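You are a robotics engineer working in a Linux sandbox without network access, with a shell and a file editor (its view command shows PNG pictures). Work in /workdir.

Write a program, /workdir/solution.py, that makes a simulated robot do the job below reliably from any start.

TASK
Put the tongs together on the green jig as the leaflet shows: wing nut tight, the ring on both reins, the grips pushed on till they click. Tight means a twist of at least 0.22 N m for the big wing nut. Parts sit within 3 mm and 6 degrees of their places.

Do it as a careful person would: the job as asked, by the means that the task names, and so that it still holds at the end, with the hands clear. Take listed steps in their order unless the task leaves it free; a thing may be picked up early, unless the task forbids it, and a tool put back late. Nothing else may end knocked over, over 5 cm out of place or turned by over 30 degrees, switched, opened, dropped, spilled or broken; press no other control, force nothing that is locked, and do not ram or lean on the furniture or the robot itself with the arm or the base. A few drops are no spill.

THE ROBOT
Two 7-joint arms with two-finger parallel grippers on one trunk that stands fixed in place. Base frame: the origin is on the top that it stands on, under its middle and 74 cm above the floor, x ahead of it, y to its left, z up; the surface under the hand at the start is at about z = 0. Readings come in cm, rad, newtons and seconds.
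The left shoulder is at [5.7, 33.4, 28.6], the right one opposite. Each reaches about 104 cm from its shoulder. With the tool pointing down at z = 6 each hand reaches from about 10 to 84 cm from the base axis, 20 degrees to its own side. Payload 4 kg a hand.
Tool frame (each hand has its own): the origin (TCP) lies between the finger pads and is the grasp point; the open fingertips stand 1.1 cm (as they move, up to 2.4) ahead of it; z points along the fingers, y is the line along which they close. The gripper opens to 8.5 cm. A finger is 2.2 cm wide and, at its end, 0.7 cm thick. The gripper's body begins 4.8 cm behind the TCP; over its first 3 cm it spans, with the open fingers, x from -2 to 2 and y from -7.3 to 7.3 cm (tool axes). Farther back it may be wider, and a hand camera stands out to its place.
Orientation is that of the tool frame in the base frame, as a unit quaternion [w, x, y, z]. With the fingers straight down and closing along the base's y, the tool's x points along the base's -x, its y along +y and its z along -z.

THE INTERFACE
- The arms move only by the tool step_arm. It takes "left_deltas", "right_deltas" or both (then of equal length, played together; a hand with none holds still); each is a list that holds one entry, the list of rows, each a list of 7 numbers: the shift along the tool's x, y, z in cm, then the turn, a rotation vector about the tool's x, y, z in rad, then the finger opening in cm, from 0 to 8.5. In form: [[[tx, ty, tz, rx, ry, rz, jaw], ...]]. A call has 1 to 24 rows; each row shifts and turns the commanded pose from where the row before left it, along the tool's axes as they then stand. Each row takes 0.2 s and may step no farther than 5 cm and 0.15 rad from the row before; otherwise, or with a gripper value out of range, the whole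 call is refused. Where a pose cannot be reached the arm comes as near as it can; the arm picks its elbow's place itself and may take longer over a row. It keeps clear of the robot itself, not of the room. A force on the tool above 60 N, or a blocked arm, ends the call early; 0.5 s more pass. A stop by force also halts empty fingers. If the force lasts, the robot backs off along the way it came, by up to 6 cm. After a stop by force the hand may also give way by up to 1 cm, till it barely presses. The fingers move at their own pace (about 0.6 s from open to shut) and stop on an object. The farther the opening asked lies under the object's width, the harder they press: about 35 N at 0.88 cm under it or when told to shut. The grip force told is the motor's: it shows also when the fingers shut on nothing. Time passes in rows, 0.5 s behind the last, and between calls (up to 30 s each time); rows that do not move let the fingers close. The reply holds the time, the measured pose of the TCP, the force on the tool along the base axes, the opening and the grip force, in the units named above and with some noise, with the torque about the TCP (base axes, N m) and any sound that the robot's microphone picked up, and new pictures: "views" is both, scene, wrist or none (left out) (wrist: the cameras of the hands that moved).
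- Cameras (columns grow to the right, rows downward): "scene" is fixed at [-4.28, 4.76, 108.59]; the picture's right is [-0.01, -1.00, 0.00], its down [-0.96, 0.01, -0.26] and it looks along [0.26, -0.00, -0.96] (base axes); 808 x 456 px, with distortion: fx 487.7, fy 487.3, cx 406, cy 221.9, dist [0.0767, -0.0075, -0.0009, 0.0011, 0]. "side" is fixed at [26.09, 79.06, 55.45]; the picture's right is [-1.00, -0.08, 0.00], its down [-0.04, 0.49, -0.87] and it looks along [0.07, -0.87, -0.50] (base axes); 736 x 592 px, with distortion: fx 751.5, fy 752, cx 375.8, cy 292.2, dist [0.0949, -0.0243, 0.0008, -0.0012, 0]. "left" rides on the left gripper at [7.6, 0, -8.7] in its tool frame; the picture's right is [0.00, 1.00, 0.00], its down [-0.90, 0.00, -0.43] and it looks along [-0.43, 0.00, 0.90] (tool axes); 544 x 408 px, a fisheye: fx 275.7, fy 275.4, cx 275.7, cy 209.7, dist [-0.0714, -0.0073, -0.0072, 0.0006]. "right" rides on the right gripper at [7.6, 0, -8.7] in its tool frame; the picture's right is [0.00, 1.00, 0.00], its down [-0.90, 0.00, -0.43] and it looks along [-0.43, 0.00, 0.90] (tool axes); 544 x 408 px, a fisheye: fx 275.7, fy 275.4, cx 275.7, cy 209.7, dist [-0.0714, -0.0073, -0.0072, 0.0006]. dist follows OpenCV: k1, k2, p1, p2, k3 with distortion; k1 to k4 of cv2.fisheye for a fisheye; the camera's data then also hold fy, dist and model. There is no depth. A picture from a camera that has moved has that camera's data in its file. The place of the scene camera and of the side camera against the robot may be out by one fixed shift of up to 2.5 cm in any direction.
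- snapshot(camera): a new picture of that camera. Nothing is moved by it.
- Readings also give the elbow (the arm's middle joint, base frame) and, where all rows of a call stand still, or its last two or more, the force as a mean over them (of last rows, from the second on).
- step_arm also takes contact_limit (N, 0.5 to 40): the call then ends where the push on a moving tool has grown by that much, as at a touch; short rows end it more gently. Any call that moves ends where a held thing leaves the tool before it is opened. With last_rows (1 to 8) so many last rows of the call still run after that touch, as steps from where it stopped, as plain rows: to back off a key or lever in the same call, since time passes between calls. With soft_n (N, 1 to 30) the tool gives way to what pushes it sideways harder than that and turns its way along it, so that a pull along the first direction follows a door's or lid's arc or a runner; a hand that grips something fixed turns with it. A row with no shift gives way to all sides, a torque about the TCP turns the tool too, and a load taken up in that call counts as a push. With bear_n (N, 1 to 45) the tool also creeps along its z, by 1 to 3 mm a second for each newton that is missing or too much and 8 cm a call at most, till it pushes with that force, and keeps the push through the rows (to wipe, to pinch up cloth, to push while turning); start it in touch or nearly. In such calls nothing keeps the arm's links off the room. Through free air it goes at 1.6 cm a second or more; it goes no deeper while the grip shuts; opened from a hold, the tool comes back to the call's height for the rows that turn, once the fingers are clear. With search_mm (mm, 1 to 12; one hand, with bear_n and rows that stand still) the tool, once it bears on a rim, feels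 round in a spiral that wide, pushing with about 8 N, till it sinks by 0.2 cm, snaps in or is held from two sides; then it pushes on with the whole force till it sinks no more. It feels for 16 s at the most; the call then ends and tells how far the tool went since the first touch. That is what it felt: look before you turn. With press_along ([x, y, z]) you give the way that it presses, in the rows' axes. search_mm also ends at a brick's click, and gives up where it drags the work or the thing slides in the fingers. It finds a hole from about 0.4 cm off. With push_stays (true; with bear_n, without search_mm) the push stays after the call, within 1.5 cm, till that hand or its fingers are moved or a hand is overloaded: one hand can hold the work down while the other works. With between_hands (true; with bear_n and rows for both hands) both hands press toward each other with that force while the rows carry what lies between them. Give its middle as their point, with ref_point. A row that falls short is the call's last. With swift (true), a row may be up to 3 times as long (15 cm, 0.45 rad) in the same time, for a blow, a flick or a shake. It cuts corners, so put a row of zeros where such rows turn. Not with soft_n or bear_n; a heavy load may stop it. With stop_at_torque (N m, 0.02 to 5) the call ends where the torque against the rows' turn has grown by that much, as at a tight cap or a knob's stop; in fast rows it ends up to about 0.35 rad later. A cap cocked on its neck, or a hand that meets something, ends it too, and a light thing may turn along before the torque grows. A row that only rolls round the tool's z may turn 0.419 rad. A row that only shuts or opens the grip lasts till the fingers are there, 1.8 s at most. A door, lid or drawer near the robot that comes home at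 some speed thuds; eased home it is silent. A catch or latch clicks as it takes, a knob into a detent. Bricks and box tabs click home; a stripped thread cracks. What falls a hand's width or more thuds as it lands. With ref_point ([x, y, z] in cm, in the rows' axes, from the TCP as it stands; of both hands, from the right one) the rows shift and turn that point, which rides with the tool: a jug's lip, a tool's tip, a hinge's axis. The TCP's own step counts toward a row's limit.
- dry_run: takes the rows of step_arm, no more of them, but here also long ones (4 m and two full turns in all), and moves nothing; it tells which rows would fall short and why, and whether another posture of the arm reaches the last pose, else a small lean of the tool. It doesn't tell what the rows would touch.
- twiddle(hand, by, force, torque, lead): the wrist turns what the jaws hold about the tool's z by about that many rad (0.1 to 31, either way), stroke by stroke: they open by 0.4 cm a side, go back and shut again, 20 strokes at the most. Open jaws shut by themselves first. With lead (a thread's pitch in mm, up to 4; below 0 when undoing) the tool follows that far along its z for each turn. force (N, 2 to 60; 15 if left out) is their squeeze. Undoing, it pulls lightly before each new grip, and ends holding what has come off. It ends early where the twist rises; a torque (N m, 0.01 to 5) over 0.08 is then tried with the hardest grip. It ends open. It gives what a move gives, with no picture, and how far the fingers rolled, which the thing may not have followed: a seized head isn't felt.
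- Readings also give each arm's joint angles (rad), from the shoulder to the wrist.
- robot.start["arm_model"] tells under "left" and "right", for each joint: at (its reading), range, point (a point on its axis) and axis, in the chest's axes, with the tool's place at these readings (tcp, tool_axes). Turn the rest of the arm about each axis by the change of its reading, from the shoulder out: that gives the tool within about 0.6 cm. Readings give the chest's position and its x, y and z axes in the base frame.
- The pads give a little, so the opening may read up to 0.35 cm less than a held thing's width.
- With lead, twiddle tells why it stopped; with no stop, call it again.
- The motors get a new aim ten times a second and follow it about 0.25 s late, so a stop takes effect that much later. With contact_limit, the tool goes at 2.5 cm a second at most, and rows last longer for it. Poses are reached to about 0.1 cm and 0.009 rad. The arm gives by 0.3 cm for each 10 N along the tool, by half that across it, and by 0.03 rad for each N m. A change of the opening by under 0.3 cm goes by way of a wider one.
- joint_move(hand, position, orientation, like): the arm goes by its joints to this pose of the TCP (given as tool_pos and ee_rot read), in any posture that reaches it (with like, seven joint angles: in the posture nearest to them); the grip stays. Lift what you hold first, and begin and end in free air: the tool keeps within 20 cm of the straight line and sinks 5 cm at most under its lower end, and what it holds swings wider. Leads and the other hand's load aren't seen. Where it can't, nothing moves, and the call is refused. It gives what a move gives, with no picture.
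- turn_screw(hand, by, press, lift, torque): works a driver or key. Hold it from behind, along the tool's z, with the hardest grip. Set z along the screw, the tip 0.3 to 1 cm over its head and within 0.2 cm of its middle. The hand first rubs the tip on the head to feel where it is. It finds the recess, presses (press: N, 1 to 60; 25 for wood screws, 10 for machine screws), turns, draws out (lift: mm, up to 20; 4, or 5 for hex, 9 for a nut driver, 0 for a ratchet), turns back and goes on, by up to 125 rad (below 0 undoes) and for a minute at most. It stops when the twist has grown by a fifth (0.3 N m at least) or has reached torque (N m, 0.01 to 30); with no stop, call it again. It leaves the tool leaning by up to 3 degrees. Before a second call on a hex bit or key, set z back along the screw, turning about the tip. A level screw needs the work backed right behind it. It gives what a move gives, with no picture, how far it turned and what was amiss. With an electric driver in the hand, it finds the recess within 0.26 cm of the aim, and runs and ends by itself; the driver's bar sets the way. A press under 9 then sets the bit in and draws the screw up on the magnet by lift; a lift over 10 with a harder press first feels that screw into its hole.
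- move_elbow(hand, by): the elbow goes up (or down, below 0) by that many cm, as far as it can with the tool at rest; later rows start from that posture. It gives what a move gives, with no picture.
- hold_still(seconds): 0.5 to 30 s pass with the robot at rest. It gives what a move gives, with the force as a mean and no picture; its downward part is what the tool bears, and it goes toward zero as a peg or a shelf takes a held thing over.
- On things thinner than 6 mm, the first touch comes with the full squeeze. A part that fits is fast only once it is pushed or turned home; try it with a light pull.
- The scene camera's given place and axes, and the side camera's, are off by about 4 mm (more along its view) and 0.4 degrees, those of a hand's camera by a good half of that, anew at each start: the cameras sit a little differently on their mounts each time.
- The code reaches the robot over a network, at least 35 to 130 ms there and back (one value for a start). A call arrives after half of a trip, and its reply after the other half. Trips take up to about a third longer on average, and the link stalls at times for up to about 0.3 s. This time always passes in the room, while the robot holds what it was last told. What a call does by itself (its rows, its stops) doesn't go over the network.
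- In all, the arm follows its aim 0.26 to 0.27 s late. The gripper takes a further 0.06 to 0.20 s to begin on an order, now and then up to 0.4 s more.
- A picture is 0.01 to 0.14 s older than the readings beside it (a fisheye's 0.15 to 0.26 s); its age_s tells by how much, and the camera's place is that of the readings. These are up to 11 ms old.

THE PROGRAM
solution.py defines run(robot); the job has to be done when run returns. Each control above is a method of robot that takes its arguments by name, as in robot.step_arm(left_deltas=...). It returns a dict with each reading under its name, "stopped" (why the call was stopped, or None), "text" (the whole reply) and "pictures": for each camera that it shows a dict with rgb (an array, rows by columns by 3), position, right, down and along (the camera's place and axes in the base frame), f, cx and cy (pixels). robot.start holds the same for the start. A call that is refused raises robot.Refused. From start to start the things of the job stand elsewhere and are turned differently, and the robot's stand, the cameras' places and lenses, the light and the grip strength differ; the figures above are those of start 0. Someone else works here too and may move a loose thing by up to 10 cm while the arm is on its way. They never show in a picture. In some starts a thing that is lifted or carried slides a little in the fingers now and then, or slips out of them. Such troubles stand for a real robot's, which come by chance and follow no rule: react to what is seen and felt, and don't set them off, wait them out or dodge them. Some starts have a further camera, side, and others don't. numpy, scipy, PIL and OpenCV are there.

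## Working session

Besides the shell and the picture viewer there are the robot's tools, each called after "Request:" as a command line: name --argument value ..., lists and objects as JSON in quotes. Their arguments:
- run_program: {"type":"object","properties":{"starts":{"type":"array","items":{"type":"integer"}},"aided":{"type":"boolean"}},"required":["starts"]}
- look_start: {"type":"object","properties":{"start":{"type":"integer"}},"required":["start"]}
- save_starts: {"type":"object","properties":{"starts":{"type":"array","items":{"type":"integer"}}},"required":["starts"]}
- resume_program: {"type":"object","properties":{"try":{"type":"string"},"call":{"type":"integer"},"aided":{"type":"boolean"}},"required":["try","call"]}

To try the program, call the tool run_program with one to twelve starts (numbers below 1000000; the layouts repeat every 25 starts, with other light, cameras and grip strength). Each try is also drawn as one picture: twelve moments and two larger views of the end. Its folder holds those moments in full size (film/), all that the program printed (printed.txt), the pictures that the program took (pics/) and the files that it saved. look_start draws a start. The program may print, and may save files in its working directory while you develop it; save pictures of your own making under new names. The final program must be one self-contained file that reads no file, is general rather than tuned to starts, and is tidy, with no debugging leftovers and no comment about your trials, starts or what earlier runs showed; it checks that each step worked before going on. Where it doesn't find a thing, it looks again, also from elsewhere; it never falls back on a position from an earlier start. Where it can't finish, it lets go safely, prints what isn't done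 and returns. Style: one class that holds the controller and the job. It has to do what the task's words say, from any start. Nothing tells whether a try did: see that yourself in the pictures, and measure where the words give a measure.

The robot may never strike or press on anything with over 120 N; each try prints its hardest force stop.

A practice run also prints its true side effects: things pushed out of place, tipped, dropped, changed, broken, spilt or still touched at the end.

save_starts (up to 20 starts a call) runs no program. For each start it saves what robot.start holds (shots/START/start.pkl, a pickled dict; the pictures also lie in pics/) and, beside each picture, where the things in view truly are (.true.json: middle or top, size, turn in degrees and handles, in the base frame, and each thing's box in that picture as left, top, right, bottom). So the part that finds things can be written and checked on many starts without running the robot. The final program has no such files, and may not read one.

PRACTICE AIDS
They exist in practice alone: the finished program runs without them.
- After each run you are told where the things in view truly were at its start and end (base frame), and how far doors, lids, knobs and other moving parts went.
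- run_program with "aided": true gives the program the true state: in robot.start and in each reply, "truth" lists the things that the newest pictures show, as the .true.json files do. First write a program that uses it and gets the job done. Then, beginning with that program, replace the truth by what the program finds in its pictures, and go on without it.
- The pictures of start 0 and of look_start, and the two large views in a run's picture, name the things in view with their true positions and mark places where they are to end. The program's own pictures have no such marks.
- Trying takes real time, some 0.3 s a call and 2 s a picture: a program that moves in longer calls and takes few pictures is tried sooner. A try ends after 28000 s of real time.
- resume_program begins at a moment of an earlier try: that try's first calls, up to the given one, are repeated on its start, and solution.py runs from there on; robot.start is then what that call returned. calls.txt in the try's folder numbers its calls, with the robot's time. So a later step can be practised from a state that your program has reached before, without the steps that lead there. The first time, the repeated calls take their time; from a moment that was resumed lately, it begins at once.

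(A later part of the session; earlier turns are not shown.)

```bash
cd /workdir; ls; wc -l src/* dev/*; cat dev/build.sh; cat src/a_head.py
```

```text
__pycache__
dev
pics
runs
shots
solution.py
src
start0
  346 src/a_head.py
   72 src/a_tables.py
  184 src/b_arm.py
  231 src/c_see.py
  104 src/d_plan.py
  215 src/e_job.py
    1 src/order
   53 dev/base.py
   46 dev/base2.py
    2 dev/build.sh
   38 dev/cam.py
   60 dev/debug.py
   32 dev/jig1.par
   13 dev/kin.py
   41 dev/kin2.py
   26 dev/m2.py
   26 dev/m3.py
   14 dev/m4.py
    8 dev/m5.py
    7 dev/m6.py
   25 dev/m_jig.py
   73 dev/meas.py
   13 dev/mont.py
   57 dev/off.py
 1687 total
#!/bin/bash
cd /workdir/src; cat $(cat order) > ../solution.py; [ "$1" = final ] || cat ../dev/debug.py >> ../solution.py; python3 -m py_compile ../solution.py && wc -l ../solution.py
"""Put the tongs together on the green jig.

Lengths are in cm, angles in rad, forces in N. Poses are 4 x 4 matrices. The jig's frame has its origin
on the table under the bolt's pocket and its x axis along the reins.
"""
from functools import lru_cache
from itertools import chain, islice, product
from types import SimpleNamespace as Record

import cv2
import numpy as np
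from numpy.linalg import inv, norm
from scipy.ndimage import distance_transform_edt
from scipy.optimize import least_squares
from scipy.spatial import ConvexHull
from scipy.spatial.transform import Rotation

PI = np.pi
DEGREE = PI / 180
UP = np.array([0.0, 0.0, 1.0])
FLIP = np.diag([-1.0, 1.0, -1.0, 1.0])

# Mean and spread of log(red / green), log(green / blue) and log(brightness), relative to the table.
COLOURS = {
    "table": ((0.0, 0.0, -0.1), (0.035, 0.06, 0.3)),
    "green": ((-0.58, -0.1, -0.45), (0.12, 0.08, 0.42)),
    "brown": ((0.13, 0.05, -0.5), (0.045, 0.08, 0.3)),
    "orange": ((0.29, 0.26, -0.35), (0.08, 0.13, 0.35)),
    "brass": ((0.08, 0.58, -0.3), (0.07, 0.24, 0.45)),
    "steel": ((-0.13, -0.27, -0.1), (0.05, 0.09, 0.4)),
    "black": ((-0.11, -0.26, -0.95), (0.07, 0.11, 0.33)),
    "paper": ((-0.14, -0.23, 0.4), (0.03, 0.05, 0.22)),
}


# ---------------------------------------------------------------------------------------------- geometry

def pose(position=(0, 0, 0), turn=(0, 0, 0)):
    """A pose from a position and a rotation vector."""
    matrix = np.eye(4)
    matrix[:3, :3] = cv2.Rodrigues(np.array(turn, float))[0]
    matrix[:3, 3] = position
    return matrix


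def level(position, yaw=0.0):
    return pose(position, yaw * UP)


def raised(frame, height):
    return pose(height * UP) @ frame


def moved(frame, points):
    return points @ frame[:3, :3].T + frame[:3, 3]


def turn_of(frame):
    return Rotation.from_matrix(frame[:3, :3]).as_rotvec()


def apart(first, second):
    """The distance and the angle between two poses."""
    return norm(first[:3, 3] - second[:3, 3]), norm(turn_of(inv(first) @ second))


def box(x0, x1, y0, y1, z0, z1):
    return np.array(list(product((x0, x1), (y0, y1), (z0, z1))), float)


def lathe(profile, at=(0, 0), sides=20):
    """Corners of an upright turned body; the profile lists heights and radii (across the flats)."""
    angles = (np.arange(sides) + 0.5) * 2 * PI / sides
    unit = np.c_[np.cos(angles), np.sin(angles)] / np.cos(PI / sides)
    return np.array([[*(at + radius * way), height] for height, radius in profile for way in unit])


def rod(*sections, sides=8):
    """Corners of a bar that runs along x through sections (x, y, z, radius)."""
    return np.vstack([lathe([(x, radius)], (y, z), sides)[:, [2, 0, 1]] for x, y, z, radius in sections])


def extruded(section, half, axis):
    return np.vstack([np.insert(np.array(section, float), axis, side, axis=1) for side in (-half, half)])


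def shape(pieces, spacing=0.3, yaws=(0, 2 * PI), cell=0.25):
    """A thing made of convex pieces (corners, colour), with points along its edges.

    A piece of colour "any" is traced by its edges alone; one without a colour only takes up room.
    The thing is looked for on a grid of this cell size, within this range of yaws.
    """
    solids, edges, colours = [], [], []
    for corners, colour in pieces:
        hull = ConvexHull(corners)
        low, high = corners.min(0), corners.max(0)
        planes = np.vstack([hull.equations, np.c_[np.eye(3), -high], np.c_[-np.eye(3), low]])
        solids.append(Record(planes=np.unique(planes.round(5), axis=0), colour=colour,
                             centre=(low + high) / 2, radius=norm(high - low) / 2))
        for face, corner in product(range(len(hull.simplices)), range(3)):
            other = hull.neighbors[face, corner]
            normals = hull.equations[[face, other], :3]
            if other > face and normals[0] @ normals[1] < 0.9995:
                a, b = corners[np.delete(hull.simplices[face], corner)]
                count = int(norm(b - a) / spacing) + 1
                edges += [[a + (b - a) * (k + 0.5) / count, (b - a) / count, *normals] for k in range(count)]
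                colours += [colour or ""] * count
    edges = np.array(edges)
    return Record(solids=solids, points=edges[:, 0], steps=edges[:, 1], normals=edges[:, 2:],
                  colours=np.array(colours), radius=norm(edges[:, 0], axis=1).max(),
                  low=edges[:, 0].min(0), high=edges[:, 0].max(0), yaws=yaws, cell=cell)


def fingertip(opening):
    """How far the fingertips stand ahead of the TCP."""
    return 1.1 + 0.92 * (np.sqrt(5.715 ** 2 - (opening / 2 - 0.49) ** 2) - 4.3)


@lru_cache(None)
def hand_shape(opening):
    gap, end = opening / 2, fingertip(opening)
    pad = [(gap, end), (gap + 0.7, end), (gap + 1.0, end - 0.8), (gap + 1.0, end - 3.8), (gap, end - 3.8)]
    swing = 0.6 - np.arcsin((gap - 0.49) / 5.715)
    y, z = 3.06 + 3.17 * np.cos(swing), -8.35 + 3.17 * np.sin(swing)
    links = [(gap + 0.1, end - 4.1), (gap + 0.8, end - 3.7), (gap + 2.8, end - 4.4), (gap + 3.1, end - 5.2),
             (y + 0.7, z + 0.3), (y + 0.5, z - 0.6), (3.0, -9.2), (0.6, -8.0)]
    pieces = [extruded(section, half, 0) * (1, side, 1)
              for section, half in ((pad, 1.1), (links, 1.95)) for side in (-1, 1)]
    pieces += [box(-2, 2, -3.6, 3.6, -9, -4.9), lathe([(-6.2, 2.0), (-8.0, 3.8), (-11.0, 4.5), (-31.0, 4.6)], sides=8),
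               box(4, 9.8, -1.7, 1.7, -12.5, -7.4), box(-7, -3, -2, 2, -14, -8.5), box(3, 8.4, -4.7, 4.7, -16, -12.5)]
    return shape([(corners, None) for corners in pieces], spacing=0.5)


def tong_half(side):
    rein = [(1.3, -0.55, -0.55, 0.45), (2.7, -1.1, -0.38, 0.56), (4.9, -1.73, 0, 0.55), (8.3, -2.32, 0, 0.5),
            (19.75, -2.32, 0, 0.44)]
    pieces = [(lathe([(-0.97, 1.65), (-0.13, 1.65)]), "steel"), (lathe([(-0.97, 0.55), (-0.13, 0.55)]), "any"),
              (box(-7.45, -2.2, 0.21, 1.0, -0.97, 0.97), "steel"), (box(-2.4, -1, 0.21, 1.0, -0.97, -0.13), None),
              (rod((19.7, -2.32, 0, 0.33), (23.3, -2.32, 0, 0.31), (23.8, -2.32, 0, 0.15)), "steel")]
    pieces += [(rod(a, b), "steel") for a, b in zip(rein, rein[1:])]
    return shape([(corners * (1, side, side), colour) for corners, colour in pieces], cell=0.35)


def washer(radius, colour):
    return shape([(lathe([(0, radius), (0.23, radius)]), colour), (lathe([(0, 0.54), (0.23, 0.54)]), "any")],
                 yaws=(0, 0))


WING = extruded([(0.7, 0.25), (1.1, 0.2), (1.75, 0.75), (2.3, 1.5), (2.25, 1.9), (1.9, 2.15), (1.55, 2.0),
                 (0.7, 0.85)], 0.17, 1)
RING = extruded([(y * a, z * b) for y, z in ((3.3, 0.5), (3.15, 0.85), (2.8, 1.0))
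                 for a, b in product((-1, 1), repeat=2)], 0.7, 0)
GRIP = shape([(rod((-3.05, 0, 0, 0.88), (-2.5, 0, 0, 1.1), (3.8, 0, 0, 1.1), (4.25, 0, 0, 0.85)), "orange"),
              (rod((-4.25, 0, 0, 0.9), (-3.05, 0, 0, 0.9), sides=20), "brass")])
SHAPES = {
    "leaflet": shape([(extruded([(-9.65, 0), (-9.3, 0), (9.65, 26.1), (9.65, 26.5)], 21, 0), "paper"),
                      (extruded([(-9.0, 0), (9.65, 0), (9.65, 25.7)], 21, 0), None)],
                     spacing=1.0, yaws=(-0.75 * PI, -0.25 * PI), cell=0.6),
    "jig": shape([(box(-4.95, 15.97, -4.95, 4.95, 0, 0.65), "green"), (box(-2, 2, -2, 2, 0.65, 3.36), "green"),
                  (box(-2, 2, -2, 2, 3.36, 3.85), "steel"), (box(-0.97, 0.97, -0.97, 0.97, 3.8, 3.86), "any"),
                  (box(12.55, 14.5, -3.66, 3.66, 0.65, 4.48), "green")]
                 + [(box(12.55, 14.5, y - 0.4, y + 0.4, 4.4, 5.6), None) for y in (-3.2, -1.4, 1.4, 3.2)]
                 + [(lathe([(0.65, 0.58), (1.15, 0.58)], at, 6), "any") for at in product((-3.7, 10), (-3.82, 3.82))],
                 spacing=0.4, cell=0.5),
    "rest": shape([(box(-12.5, 12.5, -6, 6, 0, 0.6), None)]
                  + [(box(x - 0.8, x + 0.8, -6, 6, 0.6, top), None) for x, top in ((-11.4, 1.6), (4.1, 2.1), (11.4, 2.1))],
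                  spacing=0.5),
    "peg board": shape([(box(-5.5, 5.5, -2.5, 2.5, 0, 0.8), "brown")]
                       + [(lathe([(0.8, 0.7), (2.2, 0.7)], (x, 0), 8), None) for x in (-3, 3)], yaws=(0, PI)),
    "bolt": shape([(box(-0.85, 0.85, -0.85, 0.85, 0, 0.68), "black"),
                   (lathe([(0.68, 0.49), (4.15, 0.49), (4.3, 0.38)], sides=16), "steel")], spacing=0.2, yaws=(0, PI / 2)),
    "lower half": tong_half(1),
    "upper half": tong_half(-1),
    "brass washer": washer(1.3, "brass"),
    "steel washer": washer(1.17, "steel"),
    "wing nut": shape([(lathe([(0, 0.9), (1.0, 0.86)]), "steel"), (lathe([(0.9, 0.5), (1.01, 0.5)]), "any"),
                       (WING, "steel"), (WING * (-1, 1, 1), "steel")], spacing=0.2, yaws=(0, PI)),
    "ring": shape([(RING, "black")], yaws=(0, PI)),
    "first grip": GRIP,
    "second grip": GRIP,
}
TRUNK = shape([(corners, None) for corners in (
    lathe([(0, 4.7), (6.3, 4.7), (9, 3)], sides=12), box(-10, 7.2, -2.4, 2.4, 8.7, 10.4),
    np.vstack([box(-1, 3, -2, 2, 9, 10), box(-22, -18, -2, 2, 69, 70)]))], spacing=0.8)


def gap_between(first, first_pose, second, second_pose, enough):
    """The distance between two things, up to `enough`; below zero where they overlap."""
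    gap = enough
    for a, b, relative in ((first, second, inv(second_pose) @ first_pose),
                           (second, first, inv(first_pose) @ second_pose)):
        points = moved(relative, a.points)
        points = points[((points > b.low - gap) & (points < b.high + gap)).all(1)]
        for solid in b.solids if len(points) else ():
            near = points[((points - solid.centre) ** 2).sum(1) < (solid.radius + gap) ** 2]
            if len(near):
                gap = min(gap, (near @ solid.planes[:, :3].T + solid.planes[:, 3]).max(1).min())
    return gap


def clearance(thing, frame, others):
    """The least distance from a thing to others (shape, pose, margin), less their margins."""
    return min(gap_between(thing, frame, other, place, margin + 3) - margin for other, place, margin in others)


def lowest(thing, frame):
    return (thing.points @ frame[2, :3]).min() + frame[2, 3]


def overhang(tool):
    """A cost for a hand that reaches out over the side of the worktop, where there may be a wall."""
    return max(np.abs(moved(tool, hand_shape(8.5).points)[:, 1]).max() - 54, 0) / 2


def hidden(points, eye, things):
    """Which points are hidden from the eye by things (shape, pose, margin)."""
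    result = np.zeros(len(points), bool)
    for thing, frame, margin in things:
        local, lens = moved(inv(frame), points), moved(inv(frame), eye)
        ways = lens - local
        lengths = (ways ** 2).sum(1)
        for solid in thing.solids:
            normals, offsets = solid.planes[:, :3], solid.planes[:, 3] - margin
            if (normals @ lens + offsets).max() < 0:
                continue
            offset = local - solid.centre
            along = np.clip(-(offset * ways).sum(1) / lengths, 0, 1)
            near = ((offset + along[:, None] * ways) ** 2).sum(1) < (solid.radius + 2 * abs(margin)) ** 2
            near = np.flatnonzero(near & ~result)
            slope = ways[near] @ normals.T + 1e-9
            cross = -(local[near] @ normals.T + offsets) / slope
            result[near] = (np.where(slope < 0, cross, 0).max(1, initial=0)
                            < np.where(slope > 0, cross, 1).min(1, initial=1))
    return result


def plan_view(thing, frame, count=110):
    """Points (position, colour, weight) that a thing covers from above, and points just beside it."""
    cell, size = thing.cell / 2, int(thing.radius / thing.cell) * 2 + 14
    grid = np.stack(np.meshgrid(*[np.arange(-size, size + 1) * cell] * 2), -1)
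    top, bottom = np.full(grid.shape[:2], -99.0), np.full(grid.shape[:2], 99.0)
    colours = np.full(grid.shape[:2], "", "U8")
    for solid in (solid for solid in thing.solids if solid.colour):
        normals = solid.planes[:, :3] @ frame[:3, :3].T + 1e-7 * UP
        heights = -(grid @ normals[:, :2].T + solid.planes[:, 3]) / normals[:, 2]
        high, low = heights[..., normals[:, 2] > 0].min(-1), heights[..., normals[:, 2] < 0].max(-1)
        over = (low < high) & (high > top - 1e-3)
        top[over], colours[over] = high[over], solid.colour
        bottom = np.where(low < high, np.minimum(bottom, low), bottom)
    away, nearest = distance_transform_edt(top == -99, return_indices=True)
    samples, random = [], np.random.default_rng(0)
    areas = {colour: np.sum(colours == colour) for colour in COLOURS if colour in colours}
    for colour, area in areas.items():
        share = np.sqrt(area) / np.sqrt(list(areas.values())).sum()
        beside = (away >= 4) & (away <= 7) & (colours[tuple(nearest)] == colour)
        for region, heights, sign in ((colours == colour, top, 1), (beside, ((top + bottom) / 2)[tuple(nearest)], -1)):
            region &= heights < 10
            spots = random.permutation(np.c_[grid[region], heights[region]])[:int(count * share) + 1]
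            samples += [(spot, colour, sign * share / len(spots)) for spot in spots]
    return samples


# ---------------------------------------------------------------------------------------------- pictures

def project(view, points, camera=None):
    """Pixel positions of points; those out of the lens's field land far outside the picture."""
    local = moved(inv(view.camera if camera is None else camera), points)
    x, y, z = local[..., 0], local[..., 1], local[..., 2]
    off_axis = np.hypot(x, y) + 1e-9
    angle = np.arctan2(off_axis, z)
    if view.fisheye:
        scale = angle * np.polyval([*view.lens[::-1], 1], angle ** 2) / off_axis
        x, y = x * scale, y * scale
    else:
        k1, k2, p1, p2, k3 = view.lens
        x, y = x / np.maximum(z, 0.1), y / np.maximum(z, 0.1)
        square = x * x + y * y
        scale = np.polyval([k3, k2, k1, 1], square)
        x, y = (x * scale + 2 * p1 * x * y + p2 * (square + 2 * x * x),
                y * scale + p1 * (square + 2 * y * y) + 2 * p2 * x * y)
    return np.where(angle[..., None] < 1.1, np.stack([x, y], -1) * view.focal + view.centre, -999.0)


def in_picture(view, pixels):
    inside = ((pixels > 4) & (pixels < np.array(view.rgb.shape[1::-1]) - 5)).all(-1)
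    return inside & (norm(pixels - view.centre, axis=-1) < (255 if view.fisheye else np.inf))


def lookup(image, pixels):
    return cv2.remap(image, pixels.astype(np.float32), None, cv2.INTER_LINEAR)


def colour_shares(rgb, table):
    """For each colour, how likely each pixel is to show it, given the colour of the table."""
    logs = np.log(cv2.GaussianBlur(rgb, (0, 0), 0.6) + 4) - np.log(table + 4)
    tones = np.dstack([logs[..., 0] - logs[..., 1], logs[..., 1] - logs[..., 2], logs.mean(2)])
    odds = {colour: ((1 + (((tones - mean) / spread) ** 2).sum(2) / 8) ** -5.5 / np.prod(spread)).astype(np.float32)
            for colour, (mean, spread) in COLOURS.items()}
    odds["table"] *= 3
    total = sum(odds.values())
    shares = {colour: value / total for colour, value in odds.items()}
    shares["steel"], shares["paper"] = (shares["steel"] + shares["paper"] + 0.5 * shares["black"],
                                        shares["paper"] + 0.5 * shares["steel"])
    return shares


def trace(view, thing, frame, others, reach):
    """Match the visible edges of a thing with edges in the picture, up to `reach` pixels away."""
    eye = view.camera[:3, 3]
    facing = np.einsum("ijk,ik->ij", thing.normals, moved(inv(frame), eye) - thing.points) > 0
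    sharp = (thing.normals[:, 0] * thing.normals[:, 1]).sum(1) < 0.5
    outline = facing[:, 0] != facing[:, 1]
    index = np.flatnonzero((outline | (facing.all(1) & sharp)) & (thing.colours != ""))
    points = moved(frame, thing.points[index])
    seen = in_picture(view, project(view, points)) & ~hidden(points, eye, [(thing, frame, -0.04), *others])
    expected, index = len(index), index[seen]
    if len(index) < 8:
        return None
    local = thing.points[index]
    pixels, ahead, out = (project(view, moved(frame, local + step))
                          for step in (0, thing.steps[index], 0.05 * thing.normals[index].sum(1)))
    length = norm(ahead - pixels, axis=1) + 1e-9
    across = (ahead - pixels)[:, ::-1] * (1, -1) / length[:, None]
    across *= np.where(((out - pixels) * across).sum(1) < 0, -1, 1)[:, None]
    offsets = np.arange(-reach - 2, reach + 2.1, 0.5)
    lines = pixels[:, None] + offsets[:, None] * across[:, None]
    tones, share = lookup(view.tones, lines), np.zeros(lines.shape[:2])
    for colour in set(thing.colours[index]) & set(COLOURS):
        chosen = thing.colours[index] == colour
        share[chosen] = lookup(view.shares[colour], lines[chosen])
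    slope = 0.4 * norm(tones[:, 4:] - tones[:, :-4], axis=2) / (tones[..., 0].mean(1, keepdims=True) + 20)
    before, strength, after = slope[:, 1:-3], slope[:, 2:-2], slope[:, 3:-1]
    contrast = (share[:, :-8] + share[:, 1:-7] - share[:, 7:-1] - share[:, 8:]) / 2
    peaks = strength * (strength >= np.maximum(before, after))
    merit = np.sqrt(peaks) * (0.6 + np.maximum(contrast, -0.3)) * np.exp(-0.5 * (offsets[4:-4] / reach) ** 2)
    best = np.arange(len(index)), merit.argmax(1)
    bend = np.maximum(2 * strength[best] - before[best] - after[best], 1e-6)
    shift = offsets[4:-4][best[1]] + np.clip(0.25 * (after[best] - before[best]) / bend, -0.25, 0.25)
    weight = np.minimum(length / 3, 1)
    clear = np.clip((peaks[best] - 0.04) / 0.16, 0, 1)
    rim = weight * outline[index] * np.isin(thing.colours[index], list(COLOURS))
    return Record(points=local, pixels=pixels + shift[:, None] * across, across=across, weight=np.sqrt(weight) * clear,
                  support=np.average(np.sqrt(clear) * np.exp(-0.5 * shift ** 2), weights=weight),
                  contrast=contrast[:, len(offsets) // 2 - 4] @ rim / (rim.sum() + 1e-9), seen=len(index) / expected)
```

```bash
cd /workdir; cat src/a_tables.py src/b_arm.py
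```

```text
def holds(point, angles, width, depth, cost=0.0, mounts=True):
    """Ways to grip a part at a point, closing along these angles, the fingertips `depth` past the point.

    A hold that `mounts` is good enough to put the part in its seat; the others only serve to move it.
    """
    return [Record(point=np.array(point), across=np.array([np.cos(angle), np.sin(angle), 0]), width=width,
                   depth=depth, opening=round(width + margin, 1), cost=cost + extra, mounts=mounts)
            for angle in np.multiply(angles, DEGREE) for margin, extra in ((1.5, 0), (0.8, 0.7))]


def part(seat, entry, ways, rests=0.0, yaws=1, beyond=0.3, force=4.0, feel=False, drop=0.0, holder=None):
    """A part: its seat in the jig's frame, the way back from there to where it enters, and how it goes in.

    It fits at so many `yaws`, is pushed `beyond` the seat till it meets `force`, may have to `feel` for its
    hole, and may be let go `drop` above its seat. It lies ready at the height `rests`, on its `holder`.
    """
    return Record(seat=np.array(seat, float), entry=np.array(entry, float), holds=ways, rests=rests, yaws=yaws,
                  beyond=beyond, force=force, feel=feel, drop=drop, holder=holder)


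def rein_holds(side):
    return (holds((4.3, 1.56 * side, 0), [90 + 16 * side], 1.16, 0.9)
            + holds((6.6, 2.03 * side, 0), [90 + 10 * side], 1.1, 0.9, 0.8)
            + holds((9.5, 2.32 * side, 0), [90], 1.0, 0.35, 2.5))


AROUND = range(0, 180, 30)
GRIP_HOLDS = [hold for along in (0, -1.2, 1.6) for depth in (0.75, 0.25)
              for hold in holds((along, 0, 0), [90], 2.2, depth, 0.5 * abs(along) + 2 * (0.75 - depth))]
PARTS = {
    "bolt": part((0, 0, 3.38), (0, 0, 1.8), holds((0, 0, 3.0), AROUND, 0.96, 0.8), yaws=4, feel=True),
    "lower half": part((0, 0, 5.08), (0, 0, 4.8), rein_holds(-1), rests=2.58, feel=True),
    "brass washer": part((0, 0, 4.95), (0, 0, 3.9), holds((0, 0, 0.12), AROUND, 2.6, 0.42),
                         rests=2.2, yaws=12, force=3, feel=True, drop=1.2, holder="peg board"),
    "upper half": part((0, 0, 5.08), (0, 0, 3.8), rein_holds(1), rests=2.58, feel=True),
    "steel washer": part((0, 0, 6.05), (0, 0, 2.8), holds((0, 0, 0.12), AROUND, 2.34, 0.42),
                         rests=2.2, yaws=12, force=3, feel=True, drop=1.2, holder="peg board"),
    "wing nut": part((0, 0, 7.2), (0, 0, 1.7), holds((0, 0, 0.6), [90], 1.75, 0.45)
                     + holds((0, 0, 1.6), [0], 4.6, 0.8, 1.0, mounts=False)
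                     + [hold for end in (-1.8, 1.8) for hold in holds((end, 0, 1.6), [90], 0.34, 0.6, 1.5, False)],
                     yaws=12, force=3),
    "ring": part((17.1, 0, 5.08), (8.6, 0, 0), holds((0, 0, 0), [90], 6.6, 0.65) + holds((0, 0, 0), [90], 6.6, 0.15, 1.5)
                 + [hold for end in (0, -2, 2) for hold in holds((0, end, 0.6), [0], 1.4, 0.7, abs(end) / 2, False)],
                 rests=1.0, yaws=2, beyond=0, force=8),
    "first grip": part((24.08, 2.32, 5.08), (5, 0, 0), GRIP_HOLDS, rests=1.1, beyond=0.25, force=14),
    "second grip": part((24.08, -2.32, 5.08), (5, 0, 0), GRIP_HOLDS, rests=1.1, beyond=0.25, force=14),
}
ON_REST = {"lower half": pose((-6.4, -2.2, 2.58)), "upper half": pose((-6.4, 2.2, 2.58))}
TOPPLED = {"bolt": [(0, 96 * DEGREE, 0)], "wing nut": [(PI / 2, 0, 0)], "ring": [(0, PI / 2, 0)]}
NUT_DOWN = 6.3
NUT_TORQUE = 0.45
NUDGES = [(0, 0), (0, 0), (0.15, 0), (-0.15, 0), (0, 0.15), (0, -0.15), (0.2, 0.2), (-0.2, -0.2)]

WORKTOP = np.array([(4.0, -64.0), (76.0, 56.0)])
CAMERA_PLACE = np.array([7.6, 0, -8.65])
SAFE_HEIGHT = 10.0
TILTS = np.array([0, -15, 15, -30, 30, -45, 45, -60, 60]) * DEGREE

# How well a thing's edges and colours must match a picture.
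LIKELY, CERTAIN = 0.52, 0.64
UNSEEN = Record(pose=np.eye(4), quality=0.0, seen=0.0)

# Expected spreads of a pose: shifts along, and turns about, the axes x, y and z.
FIXED = (0, 0, 0, 0, 0, 0)
ON_TABLE = (1.0, 1.0, 0, 0, 0, 0.3)
ANYHOW = (1.0, 1.0, 0.3, 0.1, 0.1, 0.3)
IN_SEAT = (0.3, 0.3, 0.1, 0.03, 0.03, 0.05)
IN_HAND = (0.3, 0.03, 0.2, 0.01, 0.1, 0.05)
HAND_MOUNT = (0.3, 0.3, 0.3, 0.006, 0.006, 0.006)
SCENE_MOUNT = (1.5, 1.5, 1.5, 0.004, 0.004, 0.004)


class TongsJob:
    """The controller of both arms and the steps of the job. A setback is raised as a RuntimeError."""

    def __init__(self, robot):
        self.robot, self.reading = robot, robot.start
        self.arms = {side: self.read_arm(side) for side in ("right", "left")}
        self.places, self.mountings, self.table_colours = {}, {}, {}
        self.mounted, self.fallen = [], set()

    # ------------------------------------------------------------------------------------------ the arms

    def read_arm(self, side):
        model, chest = self.reading["arm_model"][side], pose(self.reading["chest position"])
        chest[:3, :3] = np.transpose(self.reading["chest axes"])
        home = pose(model["tcp"])
        home[:3, :3] = Rotation.from_matrix(np.transpose(model["tool_axes"])).as_matrix()
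        axes, points = np.array(model["axis"]) @ chest[:3, :3].T, moved(chest, np.array(model["point"]))
        shoulder, sign = np.array([*points[0, :2], points[1, 2]]), 1 if side == "left" else -1
        arm = Record(side=side, sign=sign, zero=np.array(model["at"]), home=chest @ home, points=points,
                     axes=axes / norm(axes, axis=1)[:, None], limits=np.array(model["range"]), shoulder=shoulder,
                     base=shape([(lathe([(0, 5), (35, 6.5)], shoulder[:2], 8), None)], spacing=1.0),
                     wrist=np.array([0, 0, moved(inv(chest @ home), points[5])[2]]),
                     parking=level((35, 43 * sign, 30), PI) @ FLIP, postures={},
                     bias=np.zeros(3), jaw=round(min(self.reading[side + "_gripper_width"], 8.5), 1), load=None)
        arm.aim = self.tool(arm)
        return arm

    def sense(self, arm, name):
        return np.array(self.reading[f"{arm.side}_{name}"], float)

    def tool(self, arm):
        """The measured pose of the TCP, in the frame of the cameras."""
        frame = pose(self.sense(arm, "tool_pos") - arm.bias)
        frame[:3, :3] = Rotation.from_quat(np.roll(self.sense(arm, "ee_rot"), -1)).as_matrix()
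        return frame

    def hand(self, arm):
        return hand_shape(round(float(np.clip(self.sense(arm, "gripper_width"), 0, 8.5)), 1))

    def held(self, arm):
        return self.tool(arm) @ inv(arm.load.grasp)

    @staticmethod
    def linkage(arm, joints):
        """The tool's pose and the points and axes of the joints at these joint angles."""
        frame, points, axes = np.eye(4), [], []
        for point, axis, angle in zip(arm.points, arm.axes, joints - arm.zero):
            points.append(moved(frame, point))
            axes.append(frame[:3, :3] @ axis)
            step = pose(turn=axis * angle)
            step[:3, 3] = point - step[:3, :3] @ point
            frame = frame @ step
        return frame @ arm.home, np.array(points), np.array(axes)

    def solve(self, arm, frame, swing):
        """Joint angles for a tool pose, with the elbow swung outward by this angle; None if there are none."""
        way = moved(frame, arm.wrist) - arm.shoulder
        across = np.cross(UP, way)
        across = moved(pose(turn=-swing * arm.sign * way / norm(way)), across / norm(across))
        joints = np.array([-arm.sign * np.arctan2(way[1], way[0]), 0.7, 0, 1.7, 0, 0.8, 0])
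        tool, _, axes = self.linkage(arm, joints)
        joints[6] = turn_of(inv(tool) @ frame)[2] * np.sign(axes[6] @ tool[:3, 2])
        for _ in range(30):
            tool, points, axes = self.linkage(arm, joints)
            error = np.r_[(frame - tool)[:3, 3] / 30, turn_of(frame @ inv(tool)), (arm.shoulder - points[3]) @ across / 30]
            if np.abs(error).max() < 1e-3:
                return (joints + PI) % (2 * PI) - PI
            slopes = np.vstack([np.cross(axes, tool[:3, 3] - points).T / 30, axes.T,
                                np.cross(axes, points[3] - points) @ across / 30 * (np.arange(7) < 3)])
            change = slopes.T @ np.linalg.solve(slopes @ slopes.T + 1e-3 * np.eye(7), error)
            joints = joints + change * min(1, 0.5 / np.abs(change).max())
        return None

    def posture(self, arm, frame):
        """The handiest joint angles for a tool pose and their cost, which is infinite out of reach."""
        key = (frame.round(2) + 0.0).tobytes()
        if key not in arm.postures:
            best, reach = Record(joints=None, cost=np.inf), norm(moved(frame, arm.wrist) - arm.shoulder)
            for swing in (0.25, 0, 0.5, -0.25, 0.75) if 25 < reach < 71.5 else ():
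                joints = self.solve(arm, frame, swing) if abs(swing - 0.25) < best.cost else None
                if joints is not None:
                    slack = np.minimum(joints - arm.limits[:, 0], arm.limits[:, 1] - joints)
                    cost = abs(swing - 0.25) + 6 * np.maximum((0.5, 0.2, 0.4, 0.2, 0.4, 0.3, 0.5) - slack, 0).sum()
                    if (slack > (0.1, 0.1, 0.1, 0.04, 0.1, 0.1, 0.2)).all() and cost < best.cost:
                        best = Record(joints=joints, cost=cost)
            arm.postures[key] = Record(joints=best.joints, cost=best.cost + max(reach - 62, 0) / 5)
        return arm.postures[key]

    # ------------------------------------------------------------------------------------------ moving

    def order(self, arm, control, yielding=False, **arguments):
        """Make a call that moves an arm. Only a `yielding` one may be stopped or end off its aim."""
        self.reading = getattr(self.robot, control)(**arguments)
        stopped, astray = self.reading["stopped"], apart(self.tool(arm), arm.aim)[0] > 0.7
        if stopped or astray or "bear_n" in arguments:
            arm.aim = self.tool(arm)
        if arm.load and self.sense(arm, "gripper_width") < max(arm.load.width - 0.6, arm.load.width / 2):
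            name, self.places[arm.load.name], arm.load = arm.load.name, self.held(arm), None
            self.fallen.add(name)
            raise RuntimeError(f"the {name} has left the fingers")
        if (stopped or astray) and not yielding:
            raise RuntimeError(f"the {arm.side} hand did not get where it was sent ({stopped})")
        return bool(stopped)

    def step(self, arm, shifts, **options):
        rows = [[*map(float, shift), float(arm.jaw)] for shift in shifts]
        return self.order(arm, "step_arm", bool(set(options) - {"views"}), **{arm.side + "_deltas": [rows]}, **options)

    def move(self, arm, frame, pace=2.0, **options):
        """Take the tool straight to a pose, `pace` cm a row; tells whether a touch ended the way early."""
        shift, turn = (inv(arm.aim) @ frame)[:3, 3], turn_of(inv(arm.aim) @ frame)
        count = int(max(norm(shift) / pace, norm(turn) / 0.12)) + 1
        if count > 24:
            halfway = arm.aim @ pose(shift / 2, turn / 2)
            return self.move(arm, halfway, pace, **options) or self.move(arm, frame, pace, **options)
        arm.aim = frame
        return self.step(arm, [np.r_[moved(pose(turn=-turn * row / count), shift), turn] / count
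                               for row in range(count)], **options)

    def roll(self, arm, angle, **options):
        """Turn the tool about its own axis; a short turn is followed by a pause, for a steady reading."""
        count = int(abs(angle) / 0.33) + 1
        arm.aim = arm.aim @ pose(turn=angle * UP)
        self.step(arm, [(0, 0, 0, 0, 0, angle / count)] * count + [np.zeros(6)] * 3 * (count == 1), **options)

    def set_jaw(self, arm, opening):
        arm.jaw = opening
        self.step(arm, np.zeros((2, 6)))

    def overhead(self, frame, load=None):
        """A tool pose raised till the hand and its load are above the work."""
        bottom = lowest(hand_shape(0.0), frame)
        if load:
            bottom = min(bottom, lowest(SHAPES[load.name], frame @ inv(load.grasp)))
        return raised(frame, max(SAFE_HEIGHT - bottom, 0))

    def rise(self, arm):
        top = self.overhead(arm.aim, arm.load)
        if apart(top, arm.aim)[0] > 0.3:
            self.move(arm, top, pace=1.5)

    def obstacles(self, places, but=(), arm=None):
        """What a hand has to keep away from, as (shape, pose, margin)."""
        things = [(SHAPES[name], frame, 1.0 * (name == "leaflet")) for name, frame in places.items() if name not in but]
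        things += [(TRUNK, np.eye(4), 0.7)] + [(other.base, np.eye(4), 1.5) for other in self.arms.values()]
        return things + [(hand_shape(8.5), other.parking, 4.0) for other in self.arms.values() if arm and other is not arm]

    def way_is_free(self, arm, stations):
        """Whether the hand and its load stay clear while the joints go through these angles."""
        things = self.obstacles(self.places, arm=arm)
        for start, end in zip(stations, stations[1:]):
            for joints in np.linspace(start, end, int(np.abs(end - start).max() / 0.1) + 3)[1:-1]:
                tool = self.linkage(arm, joints)[0]
                movers = [(self.hand(arm), tool)]
                movers += [(SHAPES[arm.load.name], tool @ inv(arm.load.grasp))] if arm.load else []
                if any(lowest(*mover) < SAFE_HEIGHT - 2.5 or clearance(*mover, things) < 0.6 for mover in movers):
                    return False
        return True

    def travel(self, arm, frame):
        """Go up, and by the joints to a pose in free air. The other arm makes room first."""
        for other in self.arms.values():
            if other is not arm and frame is not arm.parking:
                self.park(other)
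        self.rise(arm)
        if arm.aim is frame:
            return
        start, hub = arm.aim, level((36, 20 * arm.sign, 30), PI) @ FLIP
        for route in ([], [raised(frame, 6)], [raised(start, 6), raised(frame, 6)], [hub], [raised(start, 12), hub],
                      [raised(start, 12), hub, raised(frame, 12)]):
            stations = [self.posture(arm, station).joints for station in [*route, frame]]
            if all(joints is not None for joints in stations) and self.way_is_free(
                    arm, [self.sense(arm, "joint angles"), *stations]):
                for arm.aim, joints in zip([*route, frame], stations):
                    self.order(arm, "joint_move", hand=arm.side, position=(arm.aim[:3, 3] + arm.bias).tolist(),
                               orientation=np.roll(Rotation.from_matrix(arm.aim[:3, :3]).as_quat(), 1).tolist(),
                               like=joints.tolist())
                return
        raise RuntimeError(f"the {arm.side} hand has no free way")

    def park(self, arm):
        if apart(arm.aim, arm.parking)[0] > 1:
            self.travel(arm, arm.parking)
```

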